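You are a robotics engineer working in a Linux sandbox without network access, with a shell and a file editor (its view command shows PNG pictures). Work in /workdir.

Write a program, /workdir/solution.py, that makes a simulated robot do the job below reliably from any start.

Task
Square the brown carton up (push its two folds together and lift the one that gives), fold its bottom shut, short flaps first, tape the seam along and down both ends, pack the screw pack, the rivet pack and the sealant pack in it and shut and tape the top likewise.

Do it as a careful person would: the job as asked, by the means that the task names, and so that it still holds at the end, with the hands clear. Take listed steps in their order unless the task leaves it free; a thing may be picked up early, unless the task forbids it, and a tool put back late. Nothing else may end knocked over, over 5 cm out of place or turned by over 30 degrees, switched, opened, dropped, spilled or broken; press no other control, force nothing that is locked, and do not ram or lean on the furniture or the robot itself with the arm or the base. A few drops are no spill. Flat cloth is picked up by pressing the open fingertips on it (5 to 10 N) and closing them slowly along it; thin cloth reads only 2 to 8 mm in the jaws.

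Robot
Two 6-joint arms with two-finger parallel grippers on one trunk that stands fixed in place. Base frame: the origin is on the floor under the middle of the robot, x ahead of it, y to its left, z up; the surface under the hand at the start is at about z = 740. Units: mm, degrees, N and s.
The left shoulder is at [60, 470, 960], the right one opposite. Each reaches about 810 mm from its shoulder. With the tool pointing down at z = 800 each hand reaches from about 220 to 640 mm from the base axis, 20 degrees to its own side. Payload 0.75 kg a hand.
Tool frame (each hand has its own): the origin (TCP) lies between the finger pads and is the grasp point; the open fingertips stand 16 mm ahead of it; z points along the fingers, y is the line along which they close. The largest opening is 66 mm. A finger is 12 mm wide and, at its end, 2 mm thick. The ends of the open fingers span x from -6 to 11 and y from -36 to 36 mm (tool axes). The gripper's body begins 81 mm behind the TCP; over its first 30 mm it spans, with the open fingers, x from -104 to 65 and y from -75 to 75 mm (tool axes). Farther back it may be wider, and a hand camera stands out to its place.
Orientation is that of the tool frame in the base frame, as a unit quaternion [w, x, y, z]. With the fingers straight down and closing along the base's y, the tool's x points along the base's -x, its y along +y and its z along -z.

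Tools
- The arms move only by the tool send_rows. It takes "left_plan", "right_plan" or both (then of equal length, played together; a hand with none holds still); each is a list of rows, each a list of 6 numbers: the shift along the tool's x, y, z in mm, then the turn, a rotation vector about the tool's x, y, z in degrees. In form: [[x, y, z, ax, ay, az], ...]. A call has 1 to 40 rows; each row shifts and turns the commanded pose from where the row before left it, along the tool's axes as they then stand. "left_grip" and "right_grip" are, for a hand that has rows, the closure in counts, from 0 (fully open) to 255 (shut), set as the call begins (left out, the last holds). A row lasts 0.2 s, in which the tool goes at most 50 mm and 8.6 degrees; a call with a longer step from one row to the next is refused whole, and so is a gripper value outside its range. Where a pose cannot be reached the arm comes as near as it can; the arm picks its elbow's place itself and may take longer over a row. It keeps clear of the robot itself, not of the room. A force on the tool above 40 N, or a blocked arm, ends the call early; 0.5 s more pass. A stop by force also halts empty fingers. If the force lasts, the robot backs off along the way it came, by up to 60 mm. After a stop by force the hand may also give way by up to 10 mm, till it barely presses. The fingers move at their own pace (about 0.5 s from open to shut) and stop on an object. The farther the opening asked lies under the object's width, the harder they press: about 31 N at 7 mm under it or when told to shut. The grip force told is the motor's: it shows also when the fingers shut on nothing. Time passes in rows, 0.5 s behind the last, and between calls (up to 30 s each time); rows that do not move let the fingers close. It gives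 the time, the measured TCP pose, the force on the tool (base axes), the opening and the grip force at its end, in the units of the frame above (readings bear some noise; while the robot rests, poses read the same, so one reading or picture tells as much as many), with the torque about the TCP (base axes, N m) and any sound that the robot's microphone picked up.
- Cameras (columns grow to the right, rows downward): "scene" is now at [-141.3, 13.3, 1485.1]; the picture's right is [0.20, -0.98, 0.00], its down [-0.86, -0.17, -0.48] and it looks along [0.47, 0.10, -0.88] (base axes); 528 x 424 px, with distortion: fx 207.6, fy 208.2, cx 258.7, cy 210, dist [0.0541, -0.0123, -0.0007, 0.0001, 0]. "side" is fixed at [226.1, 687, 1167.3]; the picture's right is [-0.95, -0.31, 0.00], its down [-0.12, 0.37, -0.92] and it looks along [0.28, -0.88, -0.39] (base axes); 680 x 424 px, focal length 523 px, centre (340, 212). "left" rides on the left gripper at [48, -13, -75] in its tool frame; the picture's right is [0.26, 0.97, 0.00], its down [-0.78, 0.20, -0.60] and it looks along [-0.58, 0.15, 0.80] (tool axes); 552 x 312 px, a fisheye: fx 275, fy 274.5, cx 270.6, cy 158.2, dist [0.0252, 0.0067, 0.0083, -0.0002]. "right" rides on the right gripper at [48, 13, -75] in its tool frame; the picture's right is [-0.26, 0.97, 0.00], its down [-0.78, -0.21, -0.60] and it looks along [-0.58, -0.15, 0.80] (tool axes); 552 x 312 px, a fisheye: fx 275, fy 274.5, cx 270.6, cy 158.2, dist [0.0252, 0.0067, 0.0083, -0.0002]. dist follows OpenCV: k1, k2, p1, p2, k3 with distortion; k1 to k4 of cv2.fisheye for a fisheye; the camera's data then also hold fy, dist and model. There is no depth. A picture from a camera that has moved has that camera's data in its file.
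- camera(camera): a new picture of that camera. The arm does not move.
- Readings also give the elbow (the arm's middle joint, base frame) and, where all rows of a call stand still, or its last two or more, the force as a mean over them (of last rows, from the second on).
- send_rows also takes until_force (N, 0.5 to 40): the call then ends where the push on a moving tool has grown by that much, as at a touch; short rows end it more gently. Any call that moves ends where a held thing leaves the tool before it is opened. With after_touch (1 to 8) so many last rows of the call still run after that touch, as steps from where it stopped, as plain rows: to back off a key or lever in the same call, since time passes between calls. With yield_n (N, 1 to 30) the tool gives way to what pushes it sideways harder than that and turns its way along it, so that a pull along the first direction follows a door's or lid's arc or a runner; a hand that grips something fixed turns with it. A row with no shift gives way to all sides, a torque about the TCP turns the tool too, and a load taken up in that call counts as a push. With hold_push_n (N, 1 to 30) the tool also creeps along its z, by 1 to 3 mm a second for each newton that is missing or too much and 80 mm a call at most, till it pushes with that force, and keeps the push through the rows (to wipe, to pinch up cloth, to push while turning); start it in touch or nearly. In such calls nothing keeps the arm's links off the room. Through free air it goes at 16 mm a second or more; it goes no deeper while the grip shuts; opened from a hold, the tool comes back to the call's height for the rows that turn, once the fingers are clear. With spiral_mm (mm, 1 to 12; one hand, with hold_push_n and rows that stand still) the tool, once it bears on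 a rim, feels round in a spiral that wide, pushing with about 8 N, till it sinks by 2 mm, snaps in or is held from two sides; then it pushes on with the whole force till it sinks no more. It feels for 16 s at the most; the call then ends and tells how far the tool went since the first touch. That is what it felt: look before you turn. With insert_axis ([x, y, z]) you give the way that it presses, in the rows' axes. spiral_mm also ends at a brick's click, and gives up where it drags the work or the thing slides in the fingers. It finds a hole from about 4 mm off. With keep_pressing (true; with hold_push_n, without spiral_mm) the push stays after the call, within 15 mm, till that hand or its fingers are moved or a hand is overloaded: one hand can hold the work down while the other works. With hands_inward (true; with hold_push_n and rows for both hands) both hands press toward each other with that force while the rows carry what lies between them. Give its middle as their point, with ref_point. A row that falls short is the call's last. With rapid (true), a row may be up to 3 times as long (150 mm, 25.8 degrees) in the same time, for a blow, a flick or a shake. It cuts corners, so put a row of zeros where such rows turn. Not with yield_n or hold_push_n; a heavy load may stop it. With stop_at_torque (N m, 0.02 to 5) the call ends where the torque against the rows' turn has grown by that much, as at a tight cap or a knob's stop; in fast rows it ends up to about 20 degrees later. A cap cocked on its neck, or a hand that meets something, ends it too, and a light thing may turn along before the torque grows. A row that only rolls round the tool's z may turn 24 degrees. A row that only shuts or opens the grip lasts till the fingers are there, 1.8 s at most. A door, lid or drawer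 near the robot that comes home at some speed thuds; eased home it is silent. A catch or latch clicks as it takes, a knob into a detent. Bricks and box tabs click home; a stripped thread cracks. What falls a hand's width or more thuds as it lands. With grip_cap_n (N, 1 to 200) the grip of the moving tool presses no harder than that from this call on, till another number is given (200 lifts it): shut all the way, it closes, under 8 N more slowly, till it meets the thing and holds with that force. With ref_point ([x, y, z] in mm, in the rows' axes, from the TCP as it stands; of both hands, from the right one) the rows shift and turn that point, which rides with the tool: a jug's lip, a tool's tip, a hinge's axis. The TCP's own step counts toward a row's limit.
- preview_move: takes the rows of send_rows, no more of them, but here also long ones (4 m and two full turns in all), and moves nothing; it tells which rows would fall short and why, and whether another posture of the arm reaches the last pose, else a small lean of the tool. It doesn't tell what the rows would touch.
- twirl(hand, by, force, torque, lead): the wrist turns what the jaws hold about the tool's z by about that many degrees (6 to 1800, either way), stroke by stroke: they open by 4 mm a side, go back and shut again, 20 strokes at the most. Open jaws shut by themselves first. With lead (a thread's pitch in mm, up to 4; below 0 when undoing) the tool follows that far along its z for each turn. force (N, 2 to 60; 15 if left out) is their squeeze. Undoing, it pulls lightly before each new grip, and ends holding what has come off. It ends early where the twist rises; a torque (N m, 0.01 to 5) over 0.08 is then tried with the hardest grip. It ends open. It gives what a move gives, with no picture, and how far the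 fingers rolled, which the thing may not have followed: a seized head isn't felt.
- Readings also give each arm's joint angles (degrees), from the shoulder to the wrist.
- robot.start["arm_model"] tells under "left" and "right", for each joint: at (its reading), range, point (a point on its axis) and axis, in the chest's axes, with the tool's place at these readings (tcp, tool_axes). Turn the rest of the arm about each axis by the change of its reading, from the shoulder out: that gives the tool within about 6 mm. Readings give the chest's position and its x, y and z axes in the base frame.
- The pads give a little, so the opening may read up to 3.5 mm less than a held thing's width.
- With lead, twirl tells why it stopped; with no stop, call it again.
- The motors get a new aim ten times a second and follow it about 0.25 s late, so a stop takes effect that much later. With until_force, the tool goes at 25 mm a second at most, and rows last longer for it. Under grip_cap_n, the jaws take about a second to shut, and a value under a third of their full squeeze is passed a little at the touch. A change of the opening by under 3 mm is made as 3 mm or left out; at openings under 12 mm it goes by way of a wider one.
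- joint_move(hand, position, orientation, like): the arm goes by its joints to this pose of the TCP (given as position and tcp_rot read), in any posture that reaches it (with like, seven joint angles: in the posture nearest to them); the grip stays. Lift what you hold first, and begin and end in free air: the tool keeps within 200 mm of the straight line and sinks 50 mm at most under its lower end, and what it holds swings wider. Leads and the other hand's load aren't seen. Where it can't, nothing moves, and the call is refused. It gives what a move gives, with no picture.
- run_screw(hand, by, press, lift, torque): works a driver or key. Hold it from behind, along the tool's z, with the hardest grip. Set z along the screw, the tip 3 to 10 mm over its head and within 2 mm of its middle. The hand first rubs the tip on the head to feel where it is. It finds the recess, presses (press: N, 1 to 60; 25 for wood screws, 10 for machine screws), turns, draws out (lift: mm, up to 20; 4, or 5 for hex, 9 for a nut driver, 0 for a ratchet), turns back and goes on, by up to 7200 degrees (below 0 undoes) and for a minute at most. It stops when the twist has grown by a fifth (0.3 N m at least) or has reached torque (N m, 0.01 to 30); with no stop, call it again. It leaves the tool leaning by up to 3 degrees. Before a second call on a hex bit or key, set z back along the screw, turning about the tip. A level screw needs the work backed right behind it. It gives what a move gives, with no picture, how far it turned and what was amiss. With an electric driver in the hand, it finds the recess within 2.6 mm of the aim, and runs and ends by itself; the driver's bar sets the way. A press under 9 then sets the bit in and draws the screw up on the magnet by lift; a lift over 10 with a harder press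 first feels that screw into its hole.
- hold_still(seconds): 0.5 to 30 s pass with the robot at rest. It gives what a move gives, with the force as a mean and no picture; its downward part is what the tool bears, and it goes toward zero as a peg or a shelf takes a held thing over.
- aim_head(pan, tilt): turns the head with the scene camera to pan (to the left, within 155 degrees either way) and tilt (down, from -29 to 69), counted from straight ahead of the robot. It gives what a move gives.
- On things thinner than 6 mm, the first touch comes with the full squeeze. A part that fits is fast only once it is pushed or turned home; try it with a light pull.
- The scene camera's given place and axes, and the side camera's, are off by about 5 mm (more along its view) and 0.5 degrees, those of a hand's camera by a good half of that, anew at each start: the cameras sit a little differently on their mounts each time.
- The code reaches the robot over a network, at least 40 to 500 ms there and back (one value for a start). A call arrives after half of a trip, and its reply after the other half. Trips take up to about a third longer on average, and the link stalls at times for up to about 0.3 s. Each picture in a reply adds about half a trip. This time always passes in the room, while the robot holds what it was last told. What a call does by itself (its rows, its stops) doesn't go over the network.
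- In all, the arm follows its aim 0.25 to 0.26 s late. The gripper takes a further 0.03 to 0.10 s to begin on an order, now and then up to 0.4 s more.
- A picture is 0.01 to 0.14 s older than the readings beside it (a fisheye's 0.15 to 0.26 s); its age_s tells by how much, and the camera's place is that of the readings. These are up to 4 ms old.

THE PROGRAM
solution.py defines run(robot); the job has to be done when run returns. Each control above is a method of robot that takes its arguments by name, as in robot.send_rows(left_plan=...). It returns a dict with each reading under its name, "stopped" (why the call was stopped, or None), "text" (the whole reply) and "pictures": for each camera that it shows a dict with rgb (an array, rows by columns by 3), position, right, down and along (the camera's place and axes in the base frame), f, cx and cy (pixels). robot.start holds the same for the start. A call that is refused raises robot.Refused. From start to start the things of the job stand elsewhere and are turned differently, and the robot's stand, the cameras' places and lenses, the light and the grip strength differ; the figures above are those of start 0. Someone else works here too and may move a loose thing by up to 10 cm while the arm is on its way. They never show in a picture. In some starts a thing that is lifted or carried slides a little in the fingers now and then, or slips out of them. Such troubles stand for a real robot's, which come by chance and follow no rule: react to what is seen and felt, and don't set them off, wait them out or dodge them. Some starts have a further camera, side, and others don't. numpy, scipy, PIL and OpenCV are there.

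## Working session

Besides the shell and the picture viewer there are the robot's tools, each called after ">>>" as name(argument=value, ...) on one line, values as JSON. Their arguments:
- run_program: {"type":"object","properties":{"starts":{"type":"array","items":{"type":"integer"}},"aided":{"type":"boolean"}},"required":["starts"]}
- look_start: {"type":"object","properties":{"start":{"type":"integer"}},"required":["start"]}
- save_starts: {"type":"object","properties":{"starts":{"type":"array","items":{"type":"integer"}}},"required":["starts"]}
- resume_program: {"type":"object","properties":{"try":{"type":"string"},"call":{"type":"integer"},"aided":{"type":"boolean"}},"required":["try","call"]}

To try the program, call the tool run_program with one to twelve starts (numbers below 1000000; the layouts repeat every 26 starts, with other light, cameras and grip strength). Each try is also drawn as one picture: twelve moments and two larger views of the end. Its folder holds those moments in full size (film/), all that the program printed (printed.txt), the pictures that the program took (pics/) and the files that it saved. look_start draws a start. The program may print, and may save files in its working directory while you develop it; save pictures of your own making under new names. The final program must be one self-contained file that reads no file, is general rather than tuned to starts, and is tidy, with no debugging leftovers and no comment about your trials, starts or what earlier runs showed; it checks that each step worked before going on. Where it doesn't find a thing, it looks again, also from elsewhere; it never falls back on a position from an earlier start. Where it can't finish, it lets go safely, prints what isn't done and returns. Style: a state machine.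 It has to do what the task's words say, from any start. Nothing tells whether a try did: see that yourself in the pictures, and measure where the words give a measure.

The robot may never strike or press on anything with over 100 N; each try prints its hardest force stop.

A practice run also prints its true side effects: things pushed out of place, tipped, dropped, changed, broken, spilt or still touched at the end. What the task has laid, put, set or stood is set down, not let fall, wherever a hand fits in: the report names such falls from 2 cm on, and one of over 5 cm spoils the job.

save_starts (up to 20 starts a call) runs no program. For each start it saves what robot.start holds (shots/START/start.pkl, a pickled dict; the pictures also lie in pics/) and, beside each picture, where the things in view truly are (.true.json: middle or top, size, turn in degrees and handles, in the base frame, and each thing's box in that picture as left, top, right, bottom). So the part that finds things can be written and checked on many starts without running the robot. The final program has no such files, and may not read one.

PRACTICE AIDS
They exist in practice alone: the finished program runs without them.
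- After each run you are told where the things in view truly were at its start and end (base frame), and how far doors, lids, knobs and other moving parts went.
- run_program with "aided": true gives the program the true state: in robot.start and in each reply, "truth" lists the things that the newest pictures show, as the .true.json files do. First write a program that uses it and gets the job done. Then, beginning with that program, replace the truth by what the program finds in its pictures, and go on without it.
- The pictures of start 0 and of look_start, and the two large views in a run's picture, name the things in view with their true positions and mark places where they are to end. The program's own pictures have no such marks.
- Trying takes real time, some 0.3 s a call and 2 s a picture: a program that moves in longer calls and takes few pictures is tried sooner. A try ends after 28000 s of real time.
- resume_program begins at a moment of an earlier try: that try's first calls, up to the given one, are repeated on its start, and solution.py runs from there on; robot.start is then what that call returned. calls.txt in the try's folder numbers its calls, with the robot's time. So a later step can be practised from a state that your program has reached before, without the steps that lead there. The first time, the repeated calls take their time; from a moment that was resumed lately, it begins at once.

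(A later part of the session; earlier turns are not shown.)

```bash
cd /workdir && cat src/job.py
```

```text
# ---------------------------------------------------------------- the job

FLAT_PLACE, WORK_PLACE = on_bench(432, -110, -80), on_bench(410, -145, -75)
RESTS = [vec(80, y, TABLE) for y in (-90, 0, 90)]
SLOTS = {"screw pack": (-48, 42), "rivet pack": (58, 40), "sealant pack": (0, -32)}
LEANS = (0, -8, 8, -16, 16, -25, 25, -35, 35)
GUN_STAND = Pose((498, -509, BENCH + 197), axes((-1, 0.09, 0), x=-Z)) @ Pose(-GUN_HANDLE)
LEVEL, WRIST_UP = vec(0, 0, 100, 0, 0, 0), vec(0, 0, 100, -90, -90, 0)


class Job(Senses):
    """The state machine: each state does one step, checks it and returns the next state."""

    def __init__(self, robot):
        super().__init__(robot)
        self.unpacked = list(PACKS)

    def easiest(self, options, others, rise):
        """Of (cost, hand, pose, ...) the cheapest that can be reached from above and keeps the hand clear of other things."""
        for _, hand, pose, *rest in sorted(options, key=lambda option: option[0]):
            body = pose @ hand_points(OPEN)
            postures = [self.arms.solve(hand, pose + up * Z, PARK, margin=5) for up in (0, rise)]
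            if all(q is not None and q[2] > 28 and q[4] > 15 for q in postures) and body[:, 2].min() > pose.p[2] - 24 and clearance(body, others) > 6:
                return hand, pose, *rest
        raise Trouble("no hand can get at it")

    def others(self, name):
        return [pack_block(other, self.things[other]) for other in self.unpacked if other != name]

    def take(self, name, hand, grasp, rise, opening=OPEN):
        """Picks a thing up, the tool posed as `grasp` in its frame. False if it was no longer there or did not come along."""
        arms, pose = self.arms, self.things[name] @ grasp
        arms.go(42, grip={hand: OPEN}, **{hand: arms.posture(hand, pose + rise * Z)})
        arms.settle(hand)
        arms.go(20, **{hand: pose + 70 * Z + 35 * unit(pose.R[:, 0] * (1, 1, 0))})
        if self.see_closely(name, hand):
            pose = self.things[name] @ grasp
            arms.go(15, grip={hand: opening}, **{hand: pose + 45 * Z})
            self.see_closely(name, hand)
            arms.steer(**{hand: [pose + 32 * Z, pose + 2 * Z]})
            if np.linalg.norm(arms.at(hand).p - pose.p) < 10:
                arms.go(grip={hand: SHUT}, wait=2)
                if arms.move(20, **{hand: pose + rise * Z}) and arms.width[hand] > 10:
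                    return True
        arms.go(25, grip={hand: opening}, **{hand: [pose + rise * Z, PARK]})
        return False

    def put(self, hand, pose, rise):
        arms = self.arms
        arms.go(30, **{hand: arms.posture(hand, pose + rise * Z)})
        arms.go(15, **{hand: pose + 15 * Z})
        arms.steer(**{hand: [pose]})
        arms.go(grip={hand: min(arms.width[hand] + 14, OPEN)}, wait=1)
        arms.go(20, **{hand: pose + rise * Z})
        arms.go(42, **{hand: PARK})

    def clear_bench(self):
        """Sets the packs aside on the robot's own table, one at a time."""
        self.see(*self.unpacked)
        waiting = [name for name in self.unpacked if self.things[name].p[2] < TABLE]
        if not waiting:
            return self.shift_flat
        name = min(waiting, key=lambda name: self.things[name].p[0])
        pack, others = self.things[name], self.others(name)
        hand, pose, pitch, roll = self.easiest([(abs(pitch) + 4 * abs(lean) + 5 * (pose := on_pack(pack, pitch, lean, roll)).R[0, 0], hand, pose, pitch, roll)
                                                for hand, pitch, lean, roll in itertools.product(HANDS, range(-54, 55, 9), LEANS, (0, 180))], others, 150)
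        free = [Pose(p, turn(Z, yaw)) for p in RESTS for yaw in (0, 180, -25, 25, 155, 205) if clearance(p[None] + 20 * Z, others) > 45]
        _, down = self.easiest([(np.linalg.norm(rotvec(pose.R.T @ (down := on_pack(rest, pitch, 0, roll)).R)) / 20 - 50 * abs(rest.R[0, 0]) + rest.p[1] / 10, hand, down)
                                for rest in free], others, 70)
        if self.take(name, hand, pack.inv() @ pose, 150):
            self.put(hand, down, 70)
        return self.clear_bench

    def shift_flat(self):
        """Slides the flat carton to where both hands reach its folds: pressed in the middle it shifts, near its end it turns."""
        arms, flat = self.arms, self.see_flat()
        shift, twist = FLAT_PLACE @ (100, 0, 0) - flat @ (100, 0, 0), wrap(yaw_of(FLAT_PLACE) - yaw_of(flat))
        log(shift, twist)
        if np.linalg.norm(shift) < 18 and abs(twist) < 5:
            return self.square
        if np.linalg.norm(shift) > (18 if abs(twist) < 5 else 50):
            way = [flat @ (75, 0, 15) + share * (shift + 10 * unit(shift)) for share in np.linspace(0, 1, 5)]
        else:
            way = [flat.about(flat @ (100, 0, 0), Z, share * (twist + 4 * np.sign(twist))) @ (240, 0, 15) for share in np.linspace(0, 1, 5)]
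        arms.go(42, grip=dict(right=SHUT), right=arms.posture("right", on_flat(way[0] + 50 * Z)))
        arms.go(10, right=[on_flat(way[0]), on_flat(way[0], -7 * Z), *[on_flat(b, 3 * unit(b - a) - 7 * Z) for a, b in zip(way, way[1:])],
                           on_flat(way[-1], -7 * Z), on_flat(way[-1] + 10 * Z)])
        arms.go(42, right=[on_flat(way[-1] + 80 * Z), PARK])
        return self.shift_flat

    def square(self):
        """Pushes the flat carton's folds together and lifts the right one, past the right angle so that it stays open."""
        arms, flat = self.arms, self.flat
        beside = lambda gap, height: dict(left=on_left_fold(flat, gap, height), right=on_right_fold(flat, 3, 11, gap=gap) + height * Z)
        arms.go(grip=dict(left=45, right=45), **{h: arms.posture(h, pose) for h, pose in beside(16, 70).items()})
        arms.settle(*HANDS)
        arms.go(15, **beside(12, 8))
        arms.go(4, left=[on_left_fold(flat, 12, force=-3 * Z), on_left_fold(flat, force=3 * X - 3 * Z)], right=[beside(g, 0)["right"] for g in (12, 0)])

        def lift(step, *stages):
            arms.go(step, left=[on_left_fold(flat, tilt=13 + 37 * ramp(c, 20, 85), force=f * X - 3 * Z) for c, _, f in stages],
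                    right=[on_right_fold(flat, *stage) for stage in stages])
            peek(self, 'side')
            return np.linalg.norm(arms.at("left") @ FINGERTIP - arms.at("right") @ vec(-5, 0, 7))

        span = lift(4, (3, 11, 10), (3, 11, 18))
        shrunk = span - lift(5, (7, 12, 18), (12, 18, 17), (22, 25, 12), (36, 28, 7))
        log(span, shrunk)
        arc = ((36, 28), (48, 25), (60, 10), (72, -3), (85, -10), (97, -15))
        lift(8, *[(c, tilt, 3) for c, tilt in arc[1:]], *[(c, tilt, 1) for c, tilt in arc[-2::-1]], (30, 25, 0))
        arms.go(25, left=[on_left_fold(flat, 10, 30), on_left_fold(flat, 20, 120)], right=[on_right_fold(flat, 30, 25, gap=15) + up * Z for up in (10, 120)])
        arms.go(42, left=PARK, right=PARK)
        self.carton = Carton(flat @ Pose((85 * cosd(34), 0, 0)), lying=1, corner=34)
        self.see_carton((-12, -6, 0, 6))
        return self.stand

    def stand(self):
        """Takes the lying carton by the upper one of its bottom flaps and stands it up, bottom uppermost."""
        arms, lying = self.arms, self.carton
        pinch = pinching(lying, -10, 0)
        scoop = [pinch.about(pinch.p, lying.place.R[:, 0], -pitch) + lying.place.R @ (0, depth, up) for pitch, depth, up in
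                 ((45, -62, 110), (45, -62, 8), (32, -25, -2), (16, 0, -2))]
        arms.go(42, grip=dict(right=50), right=arms.posture("right", scoop[0], vec(70, 0, 140, -100, 60, 50)))
        arms.go(12, right=scoop[1]); peek(self, 'side')
        arms.go(12, right=scoop[2:]); peek(self, 'side')
        arms.go(grip=dict(right=SHUT), wait=3)
        peek(self, 'side')
        corner = lying.corner + 10
        self.carton = Carton(WORK_PLACE @ Pose(20 * X), corner=corner)
        end = pinching(self.carton, -10, 0)
        way = {r: scoop[-1].toward(end, (r - 16) / 74) for r in (18, 30, 45, 68, 90)}
        arms.go(15, 5, right=[pose + (BENCH + 221 * sind(r) + 170 * sind(corner + 10) * cosd(r) + 15 - pose.p[2]) * Z for r, pose in way.items()])
        arms.go(5, right=end)
        arms.go(grip=dict(right=40), wait=2)
        arms.go(30, right=[end.back(95), PARK])
        self.see_carton((-8, 0, 8))
        return self.overfold

    def overfold(self):
        """Shifts the far wall past the right angle while the left hand stops the rest, so that the carton stays square."""
        arms, carton = self.arms, self.carton
        pinch = pinching(carton)
        arms.go(42, grip=dict(left=SHUT, right=40), left=arms.posture("left", on_left_wall(carton, 70) + 60 * Z, WRIST_UP), right=arms.posture("right", pinch.back(110)))
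        arms.settle(*HANDS)
        arms.go(15, left=on_left_wall(carton, 15), right=pinch)
        arms.go(grip=dict(right=SHUT), wait=3)
        shapes = [Carton(WORK_PLACE + 2 * Z, corner=corner) for corner in (*np.linspace(carton.corner, 136, 6), 120, 100, 80)]
        for part in (shapes[:6], shapes[6:]):
          arms.go(8, left=[on_left_wall(shape) for shape in part], right=[pinching(shape) for shape in part]); peek(self, 'side')
        arms.go(20, left=on_left_wall(shapes[-1], 90) + 60 * Z, right=(pinching(shapes[-1]) + -2 * Z).pushing(-5 * Z))
        self.see_carton((-8, 0, 8), place=WORK_PLACE, corner=80)
        return self.fold_left

    def crease(self, *hands):
        """Bends short flaps all the way in, so that they no longer stand up.

        One hand alone pushes close to the wall that the other holds, so as not to push the walls askew."""
        arms, angles = self.arms, (0, 15, 30, 45, 60, 80, 104)
        holder, = set(HANDS) - set(hands) or [None]
        top = self.carton.top() @ Pose(OWN_SIDE.get(holder, 0) * 85 * (self.carton.across() - Y))
        aside = lambda angle: np.interp(angle, (25, 70), dict(left=(-20, -8), right=(39, 12)).get(holder, (0, 0)))
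        hold = {holder: [arms.aim(holder).pushing(top.R @ (-4 * OWN_SIDE[holder] * cosd(a) * (a > 0), 0, -5)) for a in angles]} if holder else {}
        arms.go(grip={h: 56 for h in hands}, **{h: arms.posture(h, on_short_flap(top, h, 0, aside(0), gap=60) + 50 * Z) for h in hands})
        arms.settle(*hands)
        arms.go(12, **{h: [on_short_flap(top, h, 0, aside(0), gap=gap) for gap in (50, 4)] for h in hands})
        arms.go(7, **{h: [on_short_flap(top, h, a, aside(a), force=4.5 * (a > 0)) for a in angles] for h in hands}, **hold); peek(self, 'side')
        arms.go(15, **{h: [on_short_flap(top, h, a, aside(90), gap=gap) for a, gap in ((75, 4), (50, 4), (0, 30))] for h in hands})
        self.see_carton(place=on_bench(*top.p[:2], yaw_of(top)), corner=90, upper=(50, 50 * ("right" in hands), 0, 0))

    def fold_left(self):
        self.crease("left")
        return self.fold_right

    def fold_right(self):
        arms, pinch, hold = self.arms, self.arms.aim("right"), on_near_flap(self.carton.top())
        arms.go(15, grip=dict(left=30), left=[hold.back(70), hold])
        arms.go(grip=dict(left=SHUT), wait=2)
        arms.go(grip=dict(right=30), wait=2, right=pinch)
        arms.go(20, right=pinch.back(95))
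        self.crease("right")
        arms.go(grip=dict(left=30), wait=2, left=hold)
        arms.go(20, left=hold.back(70))
        return self.fold_long

    def fold_top(self):
        self.see_carton()
        self.crease(*HANDS)
        return self.fold_long

    def fold_long(self):
        """Bends the long flaps in over the short ones; then one hand after the other lets go and pushes its flap down."""
        arms, top = self.arms, self.see_carton().top()
        arms.go(20, grip={h: 40 for h in HANDS}, **{h: [forking(top, h, -10).back(40), forking(top, h, -10)] for h in HANDS})
        arms.go(8, **{h: [forking(top, h, 50), forking(top, h, 75, 3), forking(top, h, 98, 5)] for h in HANDS}); peek(self, 'side')
        arms.go(swing=3, grip={h: 16 for h in HANDS}, **{h: [bending(top, h, a, 1, 5) for a in (12, 25, 45)] for h in HANDS}); peek(self, 'side')
        arms.go(swing=3, grip={h: SHUT for h in HANDS}, wait=2, **{h: [bending(top, h, a, force=4) for a in (45, 52)] for h in HANDS}); peek(self, 'side')
        for hand, spread in (("right", SHUT), ("left", OPEN)):
            loose, before = bending(top, hand, 35) + 6 * Z, on_long_flap(top, hand, 0, spread)
            arms.go(swing=4, **{hand: loose})
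            arms.go(grip={hand: 16}, wait=1)
            arms.go(15, **{hand: [loose.back(45), loose.back(85)]})
            peek(self, 'side')
            arms.go(20, grip={hand: spread}, **{hand: [before + OWN_SIDE[hand] * 60 * top.R[:, 0], before]})
            make_way = dict(left=[bending(top, "left", a, force=8).pushing(f * top.R[:, 1]) for a, f in ((48, 1), (40, 3), (25, 3), (20, 1), (20, 0))]) if hand == "right" else {}
            arms.go(7, **{hand: [on_long_flap(top, hand, a, spread, force=f) for a, f in ((25, 0), (45, 3), (65, 6), (80, 9), (90, 15))]}, **make_way)
            peek(self, 'side')
        arms.go(right=[on_long_flap(top, "right", 90), on_long_flap(top, "right", 90) + 100 * Z, PARK])
        self.see_carton(upper=[90] * 4)
        return self.fetch_gun

    def fetch_gun(self):
        """Picks the tape gun up by its handle, and stands it on its roller to turn it square between the fingers."""
        arms = self.arms
        self.see(GUN)
        if not self.take(GUN, "right", holding_gun(Pose()), 250, 44):
            return self.fetch_gun
        arms.go(25, 6, right=arms.posture("right", holding_gun(GUN_STAND + 90 * Z, 48), LEVEL))
        arms.go(10, right=[carrying_gun(GUN_STAND + 10 * Z, 48), holding_gun(GUN_STAND, 48).pushing(-5 * Z)])
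        arms.go(swing=4, right=[holding_gun(GUN_STAND, droop).pushing(-5 * Z) for droop in (36, 24, 12, 0)])
        arms.go(right=carrying_gun(GUN_STAND + 140 * Z))
        peek(self, 'side')
        return self.tape

    def tape(self):
        """Rolls the tape up the right end, along the seam and down the left end; the left hand holds the carton all the while."""
        arms, top, wall, r = self.arms, self.carton.top(), END + BOARD / 2 + ROLLER_RADIUS, ROLLER_RADIUS

        def roll(step, *stages):
            arms.go(step, 4, right=[rolling(top, *stage) for stage in stages])

        roll(25, (wall + 60, 20, -30), (wall + 30, -58, -35))
        roll(4, (wall, -58, -35), (wall, -58, -35, (-6, 0)))
        roll(6, (wall, -12, -35, (-6, 2))); peek(self, 'side')
        roll(6, (wall, -10, -35), (wall + 4, 10, -30), (wall - 8, r + 14, -15), (105, r + 10, -5), (105, r, 0), (105, r, 0, (0, -6)))
        roll(6, (20, r, 5, (-2, -6)), (20, r, 5, (0, -9)))
        straddle = arms.aim("left"); peek(self, 'side')
        arms.go(grip=dict(left=30), left=[straddle, straddle + 40 * Z, arms.posture("left", on_far_corner(top, 28))])
        arms.go(6, left=[on_far_corner(top), on_far_corner(top, force=14)])
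        roll(12, (-110, r, 20, (0, -5)))
        roll(3, (-wall - 2, 10, 25, (0, -3)))
        roll(6, (-wall - 4, -12, 40), (-wall, -12, 42, (2, 0)), (-wall, -12, 42, (5, 0)))
        roll(6, (-wall, -35, 46, (5, 0)), (-wall, -55, 48, (5, 0))); peek(self, 'side')
        roll(15, (-wall, -55, 48), (-wall - 14, -55, 48))
        arms.go(left=[on_far_corner(top), *[on_far_corner(top, up) + top.R @ (x, y, 0) for x, y, up in ((0, 0, 18), (-105, 52, 18), (-305, 52, 53))], PARK])
        roll(15, (-200, -45, 25), (-215, -45, 25))
        roll(25, (-200, 60, 20), (120, 80, 0))
        return self.return_gun

    def return_gun(self):
        arms, pose = self.arms, holding_gun(self.things[GUN])
        arms.go(25, 6, right=[carrying_gun(GUN_STAND + 200 * Z), arms.posture("right", pose + 240 * Z)])
        arms.go(10, right=pose + 2 * Z)
        arms.go(grip=dict(right=44), wait=2)
        arms.go(right=[pose + 120 * Z, PARK])
        self.see_carton()
        return self.tip_over if self.unpacked else None

    def roll_over(self, y, z, roll, then):
        """Takes the carton by its end walls at y, z and gives it a quarter turn toward the robot, after which it is as `then`."""
        arms, carton = self.arms, self.carton
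        corners = carton.place.inv() @ np.concatenate([panel.corners() for panel in carton.panels()]) - (0, y, z)
        height = lambda angle: -(corners @ turn(X, angle)[2]).min()
        begin, end = carton.place @ Pose((0, y, 0)), WORK_PLACE @ Pose((0, -40, 0))

        def hold(step, *stages):
            arms.go(step, 4, **{h: [on_end_wall(begin.toward(end, angle / 90), h, 0, height(angle) + up, roll + angle, gap, force)
                                    for angle, up, gap, force in stages] for h in HANDS})

        arms.go(grip={h: OPEN for h in HANDS}, **{h: arms.posture(h, on_end_wall(begin, h, 0, z + 40, roll, 70), WRIST_UP) for h in HANDS})
        arms.settle(*HANDS)
        hold(20, (0, 0, 40, 0), (0, 0, 10, 0))
        hold(3, (0, 0, 0, 0), (0, 0, 0, 14))
        hold(10, *[(angle, 14, 0, 14) for angle in range(0, 91, 15)], (90, 0, 0, 14))
        hold(12, (90, 0, 0, 0), (90, 5, 35, 0), (90, 40, 70, 0))
        self.carton = then
        self.see_carton(place=end @ Pose((0, z + BENCH - carton.pose().p[2], 0)))

    def tip_over(self):
        self.roll_over(45, 146, -45, self.carton.but(lying=1))
        return self.set_upright

    def set_upright(self):
        self.roll_over(22, 129, -90, self.carton.but(lying=0, upper=[0] * 4, lower=90))
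        self.park(*HANDS)
        return self.pack

    def pack(self):
        """Puts the next pack in. The hand nearly fills the carton, so it leans, and sets the pack down on one edge."""
        name = self.unpacked[0]
        self.see(*self.unpacked)
        pack, place = self.things[name], self.see_carton().place
        body, slot = hand_points(2 * PACKS[name][1] + 12), Pose((*SLOTS[name], 2 * BOARD))

        def inside(pitch, lean, roll):
            return on_pack(slot, pitch, 0, roll).about(slot @ (0, -np.sign(lean) * PACKS[name][1], 0), X, lean)

        def room(way):
            points = inside(*way) @ body
            gaps = (END - 12, SIDE) - np.abs(points[points[:, 2] < 2 * RIM + FLAP + 25, :2]).max(0)
            return gaps.min() + gaps.sum() / 10

        ways = [way for way in itertools.product(range(-36, 37, 4), range(-20, 21, 4), (0, 180))
                if all(self.arms.solve("right", place @ inside(*way) + up * Z, PARK, margin=12) is not None for up in (0, 215))]
        pitch, lean, roll = way = max(ways, key=room)
        log(name, way, room(way))
        _, pose = self.easiest([(abs(lean) + (pose := on_pack(pack @ Pose(R=turn(Z, end)), pitch, lean, roll)).R[1, 0], "right", pose)
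                                for lean in LEANS for end in (0, 180)], self.others(name), 70)
        if self.take(name, "right", pack.inv() @ pose, 70):
            self.arms.go(30, right=Pose((150, -200, TABLE + 200), pose.R))
            self.put("right", place @ inside(*way), 215)
            self.unpacked.remove(name)
        return self.pack if self.unpacked else self.fold_top
```

```bash
cd /workdir && cat src/fit.py src/flaps.py
```

```text
# ---------------------------------------------------------------- fitting solid things to pictures

def silhouette(view, solids):
    """How many of some convex solids, each given by its corners, cover each pixel; two at the most."""
    blank = np.zeros(view.light.shape, np.uint8)
    hulls = [cv2.convexHull((16 * view.project(corners)).astype(np.int32)) for corners in solids]
    return np.minimum(sum(cv2.fillConvexPoly(blank.copy(), hull, 1, shift=4) for hull in hulls), 2)


class Fit:
    """Fits a thing to the pixels of its colour. `solids` gives its convex parts for the numbers x, y, yaw and maybe more."""

    def __init__(self, view, colour, solids):
        self.view, self.colour, self.solids = view, colour.astype(np.float32), solids

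    def slide(self, numbers, reach):
        """The best place within some millimetres for the silhouette as it is, and its score."""
        view, solids = self.view, self.solids(*numbers)
        cover, middle = silhouette(view, solids), np.concatenate(solids).mean(0)
        around = cv2.distanceTransform((cover == 0).astype(np.uint8), cv2.DIST_L2, 3) < 20 * view.scale(middle)
        (u, v, w, h), r = cv2.boundingRect(around.astype(np.uint8)), int(reach * view.scale(middle))
        if not w:
            return 0.0, numbers
        evidence = np.pad((self.colour - 0.4) * (1 - view.hidden), r)[v:v + h + 2 * r, u:u + w + 2 * r]
        pattern = np.where(cover > 0, cover, -1.5 * around)[v:v + h, u:u + w].astype(np.float32)
        _, score, _, corner = cv2.minMaxLoc(cv2.matchTemplate(evidence, pattern, cv2.TM_CCORR))
        shift = view.at_height(view.project(middle) + corner - r, middle[2]) - middle
        return score, np.r_[numbers[:2] + shift[:2], numbers[2:]]

    def search(self, guesses, reach):
        rough = sorted((self.slide(vec(*guess), reach) for guess in guesses), key=lambda found: -found[0])
        return max((self.slide(numbers, 15) for _, numbers in rough[:20]), key=lambda found: found[0])[1]

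    def rim(self, numbers):
        """Unhidden points of the silhouette's rim, as weights of the solids' corners, with their pixels and outward normals."""
        view, solids = self.view, self.solids(*numbers)
        corners, first, weights, normals = np.concatenate(solids), 0, [], []
        pixels, one = view.project(corners), np.eye(len(corners))
        for solid in solids:
            hull = first + cv2.convexHull(pixels[first:first + len(solid)].astype(np.float32), returnPoints=False).ravel()
            for a, b in zip(hull, np.roll(hull, -1)):
                du, dv = pixels[b] - pixels[a]
                count = int(np.hypot(du, dv) / 2.5)
                weights += [one[a] + (k + 0.5) / count * (one[b] - one[a]) for k in range(count)]
                normals += [unit((dv, -du)) for _ in range(count)]
            first += len(solid)
        weights, normals = np.array(weights), np.array(normals)
        pixels = view.project(weights @ corners)
        covered = sample(silhouette(view, solids), pixels + (1.5 + 3 * view.scale(corners[0])) * normals) > 0
        free = ~covered & (sample(view.hidden, pixels + 2 * normals, 1) + sample(view.hidden, pixels - 2 * normals, 1) < 0.5)
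        return weights[free], pixels[free], normals[free]

    def refine(self, numbers, spread):
        """The numbers with which the rim lies on the colour's border, and the share of the rim that then does."""
        view, start, share = self.view, numbers, 0.0
        near = 1 + view.scale(self.solids(*numbers)[0][0])
        for reach in near * vec(5, 3, 2, 2):
            weights, pixels, normals = self.rim(numbers)
            if len(pixels) < 10:
                return numbers, 0.0
            scan = Scan(pixels, normals, reach)
            at_border = ramp(np.maximum(scan(self.colour, -2), scan(self.colour, -3.5)) - scan(self.colour, 2.5), 0.1, 0.5)
            step = np.linalg.norm(scan(view.hues, 0.75) - scan(view.hues, -0.75), axis=2)
            i, found, normals = scan.best(np.sqrt(step) * at_border * (scan(view.hidden, 2) < 0.5), 0.25)
            errors = lambda n: ((view.project(weights[i] @ np.concatenate(self.solids(*n))) - found) * normals).sum(1)
            numbers = least_squares(lambda n: np.r_[errors(n) * 3 / reach, (n - start) / spread], numbers, loss="cauchy", x_scale=spread, max_nfev=8).x
            share = (np.abs(errors(numbers)) < near).sum() / len(pixels)
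        return numbers, share


def colour_of(name, view, place):
    """How much each pixel has the colour of a pack or of the gun's red parts, judged against what lies around a place."""
    def around(image, percent):
        return np.percentile(np.r_[0, (values := view.ground_map(image * (1 - view.hidden), place, (160, 160), 5))[values != 0]], percent)

    if name == GUN:
        return ramp(view.red - view.yellow, 0.3, 0.6)
    if name == "rivet pack":
        return ramp(view.yellow - 1.5 * view.red, 0.15, 0.5) * ramp(view.red, -0.05, 0.05)
    if name == "screw pack":
        return ramp(around(view.brown, 50) - view.brown, 0.12, 0.35) * ramp(view.light, 0.15, 0.3)
    white = view.light * (np.abs(view.brown) < 0.22)
    dim, bright = around(white, (50, 98))
    return ramp(white, 0.8 * dim + 0.2 * bright, 0.45 * dim + 0.55 * bright)


def coloured_parts(name, pose):
    if name == GUN:
        return [pose @ Block(Pose((-90, -18, -1)), (63, 9, 13)).corners(), pose @ [(37 + 37 * cosd(a), 9 + 37 * sind(a), 26) for a in range(0, 360, 30)]]
    corners = pack_block(name, pose).corners()
    return [corners, corners[1::2]]


def find_thing(view, name, guess, reach, yaws):
    """Pose of a pack or the gun near a guess, on the same level, and how well it fits."""
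    level = lambda x, y, yaw: Pose((x, y, guess.p[2]), turn(Z, yaw))
    fit = Fit(view, colour_of(name, view, guess), lambda *numbers: coloured_parts(name, level(*numbers)))
    numbers = vec(*guess.p[:2], yaw_of(guess))
    for far in (reach, 20):
        numbers = fit.search([(*numbers[:2], yaw_of(guess) + yaw) for yaw in yaws], far)
    numbers, share = fit.refine(numbers, vec(20, 20, 10))
    return level(*numbers), share


def find_carton(view, guess, reach, yaws=(0,), corners=(0,)):
    """The carton near a guess, with its flaps as in that, and how well it fits."""
    shape = lambda x, y, yaw, corner=guess.corner: guess.but(place=on_bench(x, y, yaw), corner=corner)
    fit = Fit(view, view.card, lambda *numbers: [panel.corners() for panel in shape(*numbers).panels()])
    count = 3 + (len(corners) > 1)
    numbers = fit.search([(*guess.place.p[:2], yaw_of(guess.place) + yaw, guess.corner + corner)[:count] for yaw in yaws for corner in corners], reach)
    numbers, share = fit.refine(numbers, vec(20, 20, 8, 10)[:count])
    return shape(*numbers), share
# ---------------------------------------------------------------- tool poses
# Frames of the carton have x along the seam to the right, y away from the robot and z up; `top` lies amid its upper opening.
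# The left hand works the left short flap and the near long one, the right hand the other two.

OWN_SIDE = {"left": -1, "right": 1}
ROLLER, ROLLER_RADIUS = vec(141.5, -51, 0), 12.5      # these points are in the tape gun's frame
GUN_HANDLE, GUN_BALANCE, GUN_WEIGHT = vec(-43, -17.9, -2), vec(20, 0, 0), 4.5
PAD_TWIST = 12.0                                      # degrees that the gun turns between the pads for each N m


def slanted(hand, tilt, camera_side=-X):
    """A tool that points down and leans out over its own end of the carton."""
    return axes((-OWN_SIDE[hand] * sind(tilt), 0, -cosd(tilt)), x=camera_side)


def touching(frame, point, R, force=(0, 0, 0)):
    """Tool pose with the fingertips exerting a force at a point, all given in a frame."""
    return (frame @ tip_at(point, R)).pushing(frame.R @ force, frame @ point)


def on_pack(pack, pitch=0, lean=0, roll=0):
    """The jaws close across a pack; the tool is pitched along it, and leans across it where that is the only way to reach."""
    R = turn(X, lean) @ turn(Y, pitch) @ turn(Z, roll) @ axes(-Z, x=X)
    return pack @ Pose(22 * Z - R @ (3, 0, 9), R)


def on_flat(point, force=(0, 0, 0)):
    """The right hand's fingertips on a point of the flat carton, the tool leaning toward its shoulder."""
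    out = (point - SHOULDER["right"]) * (1, 1, 0)
    tilt = np.interp(np.linalg.norm(out), (480, 720), (5, 45))
    return touching(Pose(), point, axes(sind(tilt) * unit(out) - cosd(tilt) * Z, x=-out), force)


def on_left_fold(flat, gap=0.0, height=0.0, tilt=13, force=(0, 0, 0)):
    return touching(flat, vec(-END - 3 - gap, 0, 7 * sind(tilt) + height), slanted("left", tilt), force)


def on_right_fold(flat, corner, tilt, force=0.0, gap=0.0):
    """The sides of the right hand's fingers bear on the fold that rises, pushing along the carton's diagonal."""
    fold, R = vec(END, 0, 4) + (np.interp(corner, (20, 80), (168, 175)) + gap) * vec(cosd(corner), 0, sind(corner)), slanted("right", tilt, X)
    contact = vec(np.interp(corner, (20, 60), (-5, -7)), 0, np.interp(corner, (20, 60), (9, 0)))
    return (flat @ Pose(fold - R @ contact, R)).pushing(-force * flat.R @ vec(cosd(corner / 2), 0, sind(corner / 2)))


def pinching(carton, x=25, tilt=20):
    """The right hand holds the far flap from above."""
    return carton.pose() @ Pose(85 * carton.across() + (x, BOARD / 2, RIM + 36), slanted("right", tilt, X))


def on_left_wall(carton, gap=0.0):
    wall = carton.top() @ Pose(-120 * X, turn(Z, carton.corner - 90))
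    return touching(wall, vec(-BOARD - 2 - gap, -40, -20), turn(Z, 45 - carton.corner / 2) @ slanted("left", 80))


def on_short_flap(top, hand, angle, y=0.0, tilt=None, gap=4.0, force=0.0):
    s = OWN_SIDE[hand]
    along, inward = vec(-s * sind(angle), 0, cosd(angle)), vec(-s * cosd(angle), 0, -sind(angle))
    point = vec(s * END, y, 0) + np.interp(angle, (30, 80), (70, 55)) * along - gap * inward
    return touching(top, point, slanted(hand, tilt or 48 - angle / 6), force * inward)


def on_long_flap(top, hand, angle, spread=0.0, gap=6.0, force=0.0):
    """With the fingers spread, only the outer one bears on the flap."""
    s = OWN_SIDE[hand]
    along, inward = vec(0, -s * sind(angle), cosd(angle)), vec(0, -s * cosd(angle), -sind(angle))
    point = vec(s * 80, s * (SIDE - spread / 2), BOARD) + np.interp(angle, (20, 80), (66, 54)) * along - gap * inward
    return touching(top, point, slanted(hand, 35), force * inward)


def forking(top, hand, angle, force=0.0):
    """The jaws lie on both faces of the long flap, and the inner finger bears on the short flap."""
    s = OWN_SIDE[hand]
    point = vec(s * (END - 45 * sind(angle)), s * SIDE, 7 + 45 * cosd(angle) - 10 * (angle < 0))
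    return touching(top, point, slanted(hand, 50), -force * Z)


def bending(top, hand, angle, loose=0.0, force=0.0):
    """The fork turned in about the long flap's crease; a loose one reaches deeper and keeps its inner finger at the wall."""
    s = OWN_SIDE[hand]
    fork = forking(top, hand, 90 + 8 * loose * ramp(angle, 45, 25)) + s * 4 * loose * top.R[:, 1]
    return fork.about(top @ (0, s * SIDE, BOARD), top.R[:, 0], s * angle).pushing(-force * Z)


def on_near_flap(top):
    return touching(top, vec(-85, -SIDE, 52), slanted("left", 50))


def on_far_corner(top, height=0.0, force=0.0):
    """The left hand lies low behind the seam and holds the shut carton down."""
    return touching(top, vec(-95, 58, 12.4 + height), turn(Z, -34) @ slanted("left", 70), -force * Z)


def on_end_wall(place, hand, y, z, roll, gap=0.0, force=0.0):
    s = OWN_SIDE[hand]
    R = turn(Z, -max(s, 0) * (2 + gap / 4)) @ turn(Y, -5 * s) @ turn(X, roll) @ axes(-s * X, x=-Z)
    return touching(place, vec(s * (END + 3 + gap), y, z), R, -s * force * X)


def holding_gun(gun, droop=0.0):
    return gun @ Pose(GUN_HANDLE, axes((sind(droop), 0, -cosd(droop)), x=X)).back(9)


def carrying_gun(gun, droop=0.0):
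    return holding_gun(gun, droop).pushing(GUN_WEIGHT * Z, gun @ GUN_BALANCE)


def rolling(top, x, z, lean, push=(0, 0)):
    """The gun's roller lies across the seam at x, z over the shut flaps and pushes along x and z; its handle leans to the left."""
    R, roller = top.R @ axes(-Y, x=(sind(lean), 0, -cosd(lean))), top @ (x, 0, z + 1.5 * BOARD)
    gun, force = Pose(roller - R @ ROLLER, R), top.R @ (push[0], 0, push[1])
    handle, balance = gun @ GUN_HANDLE, gun @ GUN_BALANCE
    torque = (np.cross(roller - handle, force) + np.cross(balance - handle, GUN_WEIGHT * Z)) @ R[:, 2] / 1000
    return holding_gun(gun).about(handle, R[:, 2], PAD_TWIST * torque).pushing(GUN_WEIGHT * Z, balance).pushing(force, roller)
```

```bash
cd /workdir && cat exp/aid.py exp/dev.py; cat brief.py
```

```text
# truth-backed seeing and a runner with checkpoints
from geo import *
import dev, traceback
def fake(j): return j.robot.r.__class__.__name__=='Fake'
def truth_carton(S,old=None,off=-3*X):
    t=S['brown carton']; f=vec(*t['centre'])+off
    th=next((S[k]['now'] for k in('left wall','right wall') if k in S),180-S['back wall']['now'] if 'back wall' in S else 90)
    ang=lambda names:[S[n+' flap']['now'] if n+' flap' in S else (old.upper[k] if old else 0) for k,n in enumerate(names)]
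    if t['tilt']<20: return Carton(on_bench(*f[:2],t['yaw'])@Pose((85*cosd(th),0,0)),1,th,old.upper if old else [0]*4)
    yaw=wrap(t['yaw']+80,180)-80; P=on_bench(*f[:2],yaw); half=vec(85*cosd(th),85*sind(th)+1.8,0)
    if abs(wrap(t['yaw']-yaw))<90 and f[2]>830: return Carton(P@Pose(half),0,th,ang(['left bottom','right bottom','front bottom','back bottom']),0)
    return Carton(P@Pose(half*(1,-1,1)),0,180-th,ang(['left top','right top','back top','front top']),90)
def offset(j): return getattr(j,'off',-3*X)
_fc=dev.find_carton; _ft=dev.find_thing; SHARES=[]
def _w(f):
    def g(*a,**k): r=f(*a,**k); SHARES.append(round(r[1],2)); return r
    return g
dev.find_carton=_w(_fc); dev.find_thing=_w(_ft)
def shares(): o=' '.join(map(str,SHARES)); SHARES.clear(); return o
_see_carton=Job.see_carton
def see_carton(j,*a,**k):
    c=j.carton.but(**k)
    if fake(j): j.carton=c; return c
    try: n=_see_carton(j,*a,**k)
    finally: tell(j)
    d=c.place.inv()@n.place; o=f'      carton {ints(n.place.p[:2])} y{yaw_of(n.place):.0f} c{n.corner:.0f} moved {ints([*d.p[:2],yaw_of(d)])} fit {shares()}'
    if 'brown carton' in j.robot.seen:
        T=truth_carton(j.robot.seen,c,offset(j)); e=T.place.inv()@n.place; o+=f' err {ints([*e.p[:2],yaw_of(e),n.corner-T.corner])}'
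    log(o); return n
Job.see_carton=see_carton
def report(j,n):
    t=j.robot.seen.get(n if n!=GUN else 'red tape gun'); P=j.things[n]
    return f' {n[:3]} {ints([*P.p,yaw_of(P)])}'+(f' err {ints([*(P.p-t["centre"]-offset(j))[:2],wrap(yaw_of(P)-t["yaw"]-90*(n!=GUN),180)])}' if t else '')
_see=Job.see
def see(j,*names):
    if fake(j):
        for n in names: j.things.setdefault(n,on_bench(443,-568,16)+29*Z if n==GUN else Pose(RESTS[list(PACKS).index(n)]))
        return
    try: _see(j,*names)
    finally: log('     ',*[report(j,n) for n in names if n in j.things],'fit',shares())
Job.see=see
_closely=Job.see_closely
def see_closely(j,n,h):
    if fake(j): return True
    P=j.things[n]; r=_closely(j,n,h); log('      close',report(j,n),'moved',ints((j.things[n].p-P.p)[:2]),'fit',shares()); return r
Job.see_closely=see_closely
_see_flat=Job.see_flat
def see_flat(j):
    if fake(j): j.flat=FLAT_PLACE if hasattr(j,'_f') else j.flat; j._f=1; return j.flat
    r=_see_flat(j); tell(j); return r
Job.see_flat=see_flat
def resettle(j): j.arms.unsettled=set(HANDS); j.arms.friction={h:FRICTION for h in HANDS}; j.park(*HANDS)
def play(j,first,last=None):
    s=getattr(j,first); N=[]
    try:
        for _ in range(45):
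            if not s: break
            n=s.__name__; N.append(n); assert N.count(n)<8,'loop'; log('--',n); s=s(); mark(j,'after '+n)
            if n==last: break
    except Exception: log(*[l.strip()[-60:] for l in traceback.format_exc().split('\n') if 'src/' in l][:3]); log('!!',traceback.format_exc().split('\n')[-2]); fake(j) and print('!! FAILED',traceback.format_exc()[-300:]); peek(j,'scene')
PANEL=[s+p for s in 'LRNF' for p in ('wall','up','low')]
def near(hand,T,w,carton,lim=8,skip=()):
    o=[]; B=carton.panels()
    for n,c in hand_parts(hand,w).items():
        p=T@cloud(c,9)
        o+=[f'{n}/{k}:{d:.0f}' for k,b in zip(PANEL,B) if (d:=b.distance(p))<lim and f'{n[:3]}/{k}' not in skip]
    return ' '.join(o)
_take=Job.take
def take(j,*a,**k):
    if fake(j): j.robot.r.least=20
    r=_take(j,*a,**k); log('      take',r)
    if fake(j): j.robot.r.least=3
    return r
Job.take=take
def inspect(j):
    "close pictures of both end walls"
    T=j.carton.pose()
    for h in HANDS:
        s=OWN_SIDE[h]
        j.arms.go(42,grip={h:OPEN},**{h:aim_cam(j,h,T@(s*260,0,110),T@(s*110,0,20),nod=10)}); j.robot.camera(camera=h)
        j.arms.go(42,**{h:PARK})
# loads the sources into one namespace
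import sys, pickle, json, os, glob
ORDER=open('/workdir/src/ORDER').read().split()
for _n in ORDER: exec(compile(open(f'/workdir/src/{_n}.py').read(),f'/workdir/src/{_n}.py','exec'))
np.set_printoptions(precision=1,suppress=True,linewidth=200)
def log(*a):
    with open('log.txt','a') as f: print(*a,file=f)
def short(n): return ''.join('K' if w=='back' else w[0] for w in n.split())
class Proxy:
    """counts and logs the calls, keeps pictures with the calibrated state"""
    def __init__(s,robot): s.r=robot; s.start=robot.start; s.Refused=robot.Refused; s.n=0; s.job=None; s.seen={}; s.quiet=False; s.ex=[]; s.clock=0
    def __getattr__(s,name):
        def call(**kw):
            r=getattr(s.r,name)(**kw); s.n+=1; j=s.job
            if name=='camera':
                c=kw['camera']; p=r['pictures'][c]; T=r.get('truth') or []
                T={t['name'].replace('brown carton ',''):t for t in (T['things'] if isinstance(T,dict) else T)}; s.seen.update(T)
                cv2.imwrite(f'p{s.n:03d}_{c}.png',np.asarray(p['rgb'])[:,:,::-1])
                pickle.dump(dict(pic=p,truth=T,cam=c,at={h:j.arms.at(h) for h in HANDS},q={h:j.arms.joints(h) for h in HANDS},w=j.arms.width,state=state(j)[0]),open(f'p{s.n:03d}_{c}.pkl','wb'))
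            elif name=='send_rows':
                s.seen={}; s.clock=r['clock']
                s.ex+=[l.replace('the force on the tool ','').split('; the comm')[0].replace('approached as far as the arm can','').replace(' (1 is at the shoulder)','').replace('(the readings are from after the stop)','') for l in r['text'].split('\n') if not l.startswith(('clock','left_','right_','chest','head','left joints','right joints','stops so far'))]
            return r
        return call
def ints(v): return '['+' '.join(str(int(round(x))) for x in v)+']'
_move=Arms.move
def _logged(a,*p,**k):
    P=a.robot; P.ex=[]; ok=_move(a,*p,**k); o=f"#{P.n} t{P.clock:.0f}"
    for h in HANDS:
        if h in k or h in (k.get('grip') or {}):
            T,G=a.at(h),a.aim(h); o+=f" {h[0].upper()}{ints(T.p)} e{ints(T.p-G.p)} a{np.linalg.norm(rotvec(G.R.T@T.R)):.0f} F{ints(a.force[h])} w{a.width[h]:.0f}"
            if ok: open('joints2.txt','a').write(json.dumps([h,P.n,a.goal[h].tolist(),a.joints(h).tolist(),a.give[h].tolist(),a.drift[h].tolist(),a.force[h].tolist()])+'\n')
    if any(P.ex) or not P.quiet: log(o,*P.ex)
    return ok
Arms.move=_logged
def state(j): return {k:v for k,v in j.__dict__.items() if k not in('robot','arms')},{k:v for k,v in j.arms.__dict__.items() if k in('zero','command','angles','goal','give','drift','unsettled','friction')}
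def begin(robot,resume=None):
    P=Proxy(robot); j=Job(P); P.job=j
    if resume:
        P.n,(a,b)=pickle.load(open(glob.glob(f'/workdir/runs/{resume[0]}*/ck_{resume[1]}.pkl')[0],'rb')); j.__dict__.update(a); j.arms.__dict__.update(b)
        if 'goal' not in b:
            for h in HANDS: j.arms.goal[h]=min(postures(h,b['command'][h]),key=lambda q:np.abs(q-b.get('angles',j.arms.angles)[h]).sum())+b['zero'][h]
    return j
def mark(j,name=''):
    j.arms.read(j.robot.hold_still(seconds=0.5)); pickle.dump((j.robot.n,state(j)),open(f'ck_{j.robot.n}.pkl','wb')); log('== checkpoint',j.robot.n,name)
def peek(j,*cams):
    for c in dict.fromkeys(c if c in j.robot.start['pictures'] else 'scene' for c in cams): j.robot.camera(camera=c)
    tell(j)
def tell(j):
    o=f'   truth@{j.robot.n}:'
    for n,t in sorted(j.robot.seen.items()):
        if 'now' in t and (abs(t['now'])>2.5 and short(n)!='Kw'): o+=f" {short(n)}={t['now']:.0f}"
        elif n in('brown carton','red tape gun'): o+=f" [{n.split()[-1]} {' '.join(str(int(x)) for x in t['centre'])} y{t['yaw']:.0f} t{t['tilt']:.0f}]"
    log(o)
def load(f):
    d=pickle.load(open(f,'rb')); v=View(d['pic']); c=d['cam']; s=d['state']
    if c=='scene': v.pose=nudge(v.pose,s['scene_error'])
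    elif c!='side': v.pose=d['at'][c]@s['mount'][c]
    if c=='scene':
        for h in HANDS: v.hide(arm_balls(h,d['q'][h],d['w'][h]))
    elif c!='side': v.hidden[:]=~in_clear_view(np.indices(v.hidden.shape)[::-1].transpose(1,2,0))
    return v,d
def aim_cam(j,hand,eye,at,nod=8,near=None):
    best=None
    for roll in range(0,360,10):
        T=Pose(eye,axes(vec(*at)-eye,x=turn(Z,roll)@X))@MOUNT[hand].inv(); T=T.about(vec(*eye),T.R[:,1],-nod)
        q=j.arms.solve(hand,T,PARK,margin=8)
        if q is None or q[4]<15: continue
        c=np.abs(q-PARK).sum()-T.p[2]
        if best is None or c<best[0]: best=(c,q)
    return best[1]
def true_box(j,cam='scene'):
    "frame of the standing carton from the truth: centre on the bench, x along the seam to the right; and the wall angle"
    peek(j,cam); S=j.robot.seen; f=vec(*S['brown carton']['centre'])-3*X; yaw=S['brown carton']['yaw']
    th=next((S[k]['now'] for k in('left wall','right wall') if k in S),90)
    return on_bench(*f[:2],yaw)@Pose((0,86.8,0)),th

def true_top(j,cam='scene'):
    "frame of the upper opening from the truth (standing carton, either end up)"
    peek(j,cam); S=j.robot.seen; c={k:vec(*S[n]['centre']) for k,n in dict(f='brown carton',K='back wall',l='left wall',r='right wall').items() if n in S}
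    m=(c['f']+c['K'])/2 if 'K' in c and 'f' in c else (c['l']+c['r'])/2
    yaw=wrap(S['brown carton']['yaw']+80,180)-80
    return on_bench(*(m+getattr(j,'off',-3*X))[:2],yaw)+(183.2 if m[2]>830 else 99)*Z
#!/usr/bin/env python3
# one line per run: states passed, stops, the error at the end.  brief.py FIRST [LAST]
import sys,glob,re
a=int(sys.argv[1]); b=int(sys.argv[2]) if len(sys.argv)>2 else 9999
for d in sorted(glob.glob('/workdir/runs/*')):
    n=int(d.split('/')[-1][:3])
    if not a<=n<=b: continue
    try: L=open(d+'/log.txt').read().split('\n')
    except Exception: print(d,'no log'); continue
    o=[]
    for l in L:
        if l.startswith('-- '): o.append(''.join(w[:3] for w in l[3:].split('_')))
        elif l.startswith('== checkpoint'): o[-1]+=':'+l.split()[2]
        elif l.startswith('#') and re.search('stop|thud|reach|left the|crack',l): o.append('<'+l.split()[0]+' '+','.join(sorted(set(re.findall('stop|thud|reach|left the|crack',l))))+'>')
        elif re.match(r'\w*\.?(Trouble|\w+Error)|!!',l): o.append('**'+l[:90]+'**')
    print(d.split('/')[-1],' '.join(o))
```

```bash
cd /workdir && cat src/calib.py; ./brief.py 70
```

```text
# ---------------------------------------------------------------- fitting outlines to pictures

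MOUNT = {"left": Pose((48.2, -12.9, -74.4), from_rotvec((-31.13, -23.98, 72.42))),
         "right": Pose((48.2, 12.9, -74.4), from_rotvec((-25.68, -33.38, 100.82)))}


def nudge(pose, change):
    return pose @ Pose(change[:3], from_rotvec(change[3:6]))


class Outline:
    """Points on straight edges, each with the edge's direction and the side on which the outside lies."""

    def __init__(self, edges):
        rows = [(vec(*a) + f * (vec(*b) - a), unit(vec(*b) - a), out)
                for a, b, out, count in edges for f in (np.arange(count) + 0.5) / count]
        self.points, self.along, self.out = np.array(rows, float).transpose(1, 0, 2)

    def in_view(self, view, pose):
        pixels = view.project(pose @ self.points)
        along = view.project(pose @ (self.points + self.along)) - pixels
        normals = np.stack([-along[:, 1], along[:, 0]], 1) / (np.linalg.norm(along, axis=1, keepdims=True) + 1e-9)
        out = view.project(pose @ (self.points + self.out)) - pixels
        return pixels, normals * np.sign((out * normals).sum(1))[:, None]


class Scan:
    """Looks for an edge along short lines that cross the expected one."""

    def __init__(self, pixels, normals, reach):
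        self.pixels, self.normals, self.reach = pixels, normals, reach
        self.steps = np.arange(-reach, reach + 0.1, 0.5)

    def __call__(self, image, offset, outside=0):
        return sample(image, self.pixels[:, None] + (self.steps + offset)[None, :, None] * self.normals[:, None], outside)

    def border(self, mask, depth):
        """How much like the mask's border each place is."""
        return np.mean([self(mask, -d) - self(mask, d) for d in np.arange(0.5, depth)], 0)

    def contrast(self, view):
        return np.sqrt(np.linalg.norm(self(view.smooth, 1) - self(view.smooth, -1), axis=2) / 60)

    def best(self, score, least):
        """The lines that have an edge, its pixel on each, and their normals."""
        j = (score * np.exp(-0.5 * (self.steps / (1.5 * self.reach)) ** 2)).argmax(1)
        i = np.flatnonzero((score[np.arange(len(j)), j] > least) & (j > 0) & (j < len(self.steps) - 1))
        a, b, c = (score[i, j[i] + k] for k in (-1, 0, 1))
        along = self.steps[j[i]] + 0.5 * np.clip(0.5 * (a - c) / np.minimum(a - 2 * b + c, -1e-6), -1, 1)
        return i, self.pixels[i] + along[:, None] * self.normals[i], self.normals[i]


def flat_outline(slots):
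    """Edges of the flat carton's upper layer, from the middle of the wall that lies underneath."""
    edges = []
    for s in (-1, 1):
        edges += [((-116.7, 50 * s, 7.4), (-116.7, 132.5 * s, 7.4), -X, 8), ((-116.7, 132.5 * s, 7.4), (47, 132.5 * s, 13.1), s * Y, 14),
                  ((52.8, 136.3 * s, 13.3), (287, 136.3 * s, 13.3), s * Y, 20), ((287, 52 * s, 13.3), (287, 136.3 * s, 13.3), X, 8)]
        if slots:
            edges += [((47, 52 * s, 13.1), (47, 132 * s, 13.1), X, 8), ((52.8, 52 * s, 13.3), (52.8, 132 * s, 13.3), -X, 8)]
    return Outline(edges)


FLAT_RIM, FLAT_TOP, FLAT_MIDDLE = flat_outline(False), flat_outline(True), vec(85, 0, 12)
FINGERS = Outline([edge for s in (-1, 1) for edge in (((-3.5, 34 * s, 12), (-14, 36.7 * s, -20), -X, 8),
                                                      ((10.5, 38 * s, 8), (17.3, 48.5 * s, -22.3), X, 8))])


def match_flat(view, pose, reach):
    """Points of the flat carton's outline with the pixels and normals of the edges found near them."""
    outline = FLAT_RIM if reach > 6 else FLAT_TOP
    scan = Scan(*outline.in_view(view, pose), reach)
    if reach > 6:
        score = scan.border(view.card, 8)
    else:
        score = scan.contrast(view) * (scan(view.card, -2) > 0.6) * (scan(view.light, -2) > 0.85 * scan(view.light, -7))
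    i, pixels, normals = scan.best(score * (scan(view.dark, 4, 1) < 0.5), 0.45)
    return outline.points[i], pixels, normals


def misses(view, pose, matches):
    points, pixels, normals = matches
    return ((view.project(pose @ points) - pixels) * normals).sum(1)


def search_flat(view):
    """The flat carton's pose on the bench from one picture of the whole bench, or None."""
    best = (0.55, None)
    for yaw in range(-180, 0, 3):
        frame = on_bench(450, -200, yaw) + 12 * Z
        card = view.ground_map(view.card, frame, (800, 800), 8)
        score = 2.1 * cv2.blur(card, (33, 51)) - 1.5 * cv2.blur(card, (39, 57))
        i, j = np.unravel_index(score.argmax(), score.shape)
        if score[i, j] > best[0]:
            best = (score[i, j], frame @ Pose((8 * i - 800, 8 * j - 800, 0)))
    if best[1] is None:
        return None

    def slot_darkness(pose):
        strips = [view.ground_map(view.light, pose @ Pose((50, y, 13)), (16, 35), 2).mean(1) for y in (-92, 92)]
        return sum(np.median(strip) - strip.min() for strip in strips)

    return max((refine_flat(view, best[1] @ Pose(R=turn(Z, half)) @ Pose(-FLAT_MIDDLE)) for half in (0, 180)), key=slot_darkness)


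def refine_flat(view, pose):
    start = vec(*pose.p[:2], heading(pose.R[:, 0]))
    x = start
    for reach in (8, 4, 2.5):
        matches = match_flat(view, on_bench(*x), reach)
        x = least_squares(lambda x: np.r_[misses(view, on_bench(*x), matches) * 5 / reach, (x - start) / 30], x, loss="cauchy").x
    return on_bench(*x)


class Calibration:
    """Finds the joints' zero errors and the cameras' seats from pictures of the flat carton and of the fingers."""

    ARM_SPREAD = vec(1.8, 0.9, 0.9, 4, 2.5, 4, 3, 3, 5, 0.35, 0.35, 0.35)
    SPREAD = np.r_[ARM_SPREAD, ARM_SPREAD, 5, 5, 8, 0.5, 0.5, 0.5, 40, 40, 5]

    def __init__(self, scene, flat):
        self.scene, self.scene_pose, self.first_flat = scene, scene.pose, flat
        self.shots = []
        self.x = np.zeros(len(self.SPREAD))
        self.apply(self.x)

    def apply(self, x):
        x = x * self.SPREAD
        self.zero = {h: x[12 * k:12 * k + 6] for k, h in enumerate(HANDS)}
        self.mount = {h: nudge(MOUNT[h], x[12 * k + 6:]) for k, h in enumerate(HANDS)}
        self.scene_error = x[24:30]
        self.scene.pose = nudge(self.scene_pose, self.scene_error)
        self.flat = self.first_flat @ Pose((x[30], x[31], 0), turn(Z, x[32]))
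        self.tools = [arm_points(hand, q + self.zero[hand])[2] for hand, q, _, _, _ in self.shots]
        for tool, (hand, _, view, _, _) in zip(self.tools, self.shots):
            view.pose = tool @ self.mount[hand]

    def add(self, hand, q, view):
        """Takes in a hand camera's picture at read joint angles q, if the carton can be made out in it."""
        view.pose = MOUNT[hand]
        scan = Scan(*FINGERS.in_view(view, Pose()), 26)
        i, pixels, normals = scan.best(scan.border(view.light, 2) * (scan(view.dark, -4) > 0.5) * (scan(view.dark, -8) > 0.5)
                                       * (scan(view.dark, 5) + scan(view.dark, 14) < 0.5), 0.15)
        fingers = FINGERS.points[i], pixels, normals
        told, change = arm_points(hand, q + self.zero[hand])[2] @ self.mount[hand], np.zeros(6)
        for reach in (45, 25, 15, 8, 5, 3, 2.5):
            view.pose = nudge(told, change)
            matches = match_flat(view, self.flat, reach)

            def residuals(c):
                view.pose = nudge(told, c)
                return np.r_[misses(view, self.flat, matches) * 5 / reach, c[:3] / 15, c[3:] / 5]

            change = least_squares(residuals, change, loss="cauchy").x
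        view.pose = nudge(told, change)
        good = np.abs(misses(view, self.flat, matches)) < 1.0
        if good.sum() >= 70:
            self.shots.append((hand, q, view, tuple(m[good] for m in matches), fingers))

    def residuals(self, x):
        self.apply(x)
        parts = [x, misses(self.scene, self.flat, self.scene_matches)]
        for tool, (_, _, view, carton, fingers) in zip(self.tools, self.shots):
            parts += [misses(view, self.flat, carton) / 3, misses(view, tool, fingers) / 3]
        return np.concatenate(parts)

    def solve(self):
        """Fits all pictures together and drops those that disagree with the others."""
        while True:
            self.apply(self.x)
            self.scene_matches = match_flat(self.scene, refine_flat(self.scene, self.flat), 2.5)
            for loss in ("soft_l1", "cauchy"):
                self.x = least_squares(self.residuals, self.x, loss=loss, max_nfev=12).x
            self.apply(self.x)
            errors = [np.abs(misses(view, self.flat, carton)).mean() for _, _, view, carton, _ in self.shots]
            if max(errors, default=0) < 1.6:
                return errors
            del self.shots[int(np.argmax(errors))]
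070_start28 sur:6 cal:46 cleben:65 cleben:84 cleben:103 cleben:105 shifla:110 shifla:115 shifla:117 squ:131 sta **!! dev.Trouble: the carton is not as it should be**
070_start31 sur:6 cal:46 cleben:53 cleben:72 cleben:91 cleben:110 cleben:112 shifla:117 shifla:122 shifla:124 squ <#132 stop> **!! dev.Trouble: an arm was stopped on its way**
070_start34 sur:6 cal:50 cleben:69 cleben:88 cleben:107 cleben:109 shifla:114 shifla:116 squ:130 sta:143 ove:153 follef:160 folrig:173 follon:198 fetgun:216 tap:235 retgun <#236 reach> **!! dev.Trouble: an arm was stopped on its way**
070_start35 sur:6 cal:46 cleben:65 cleben:84 cleben **!! dev.Trouble: the right hand cannot get to [580. -13. 816.]**
```

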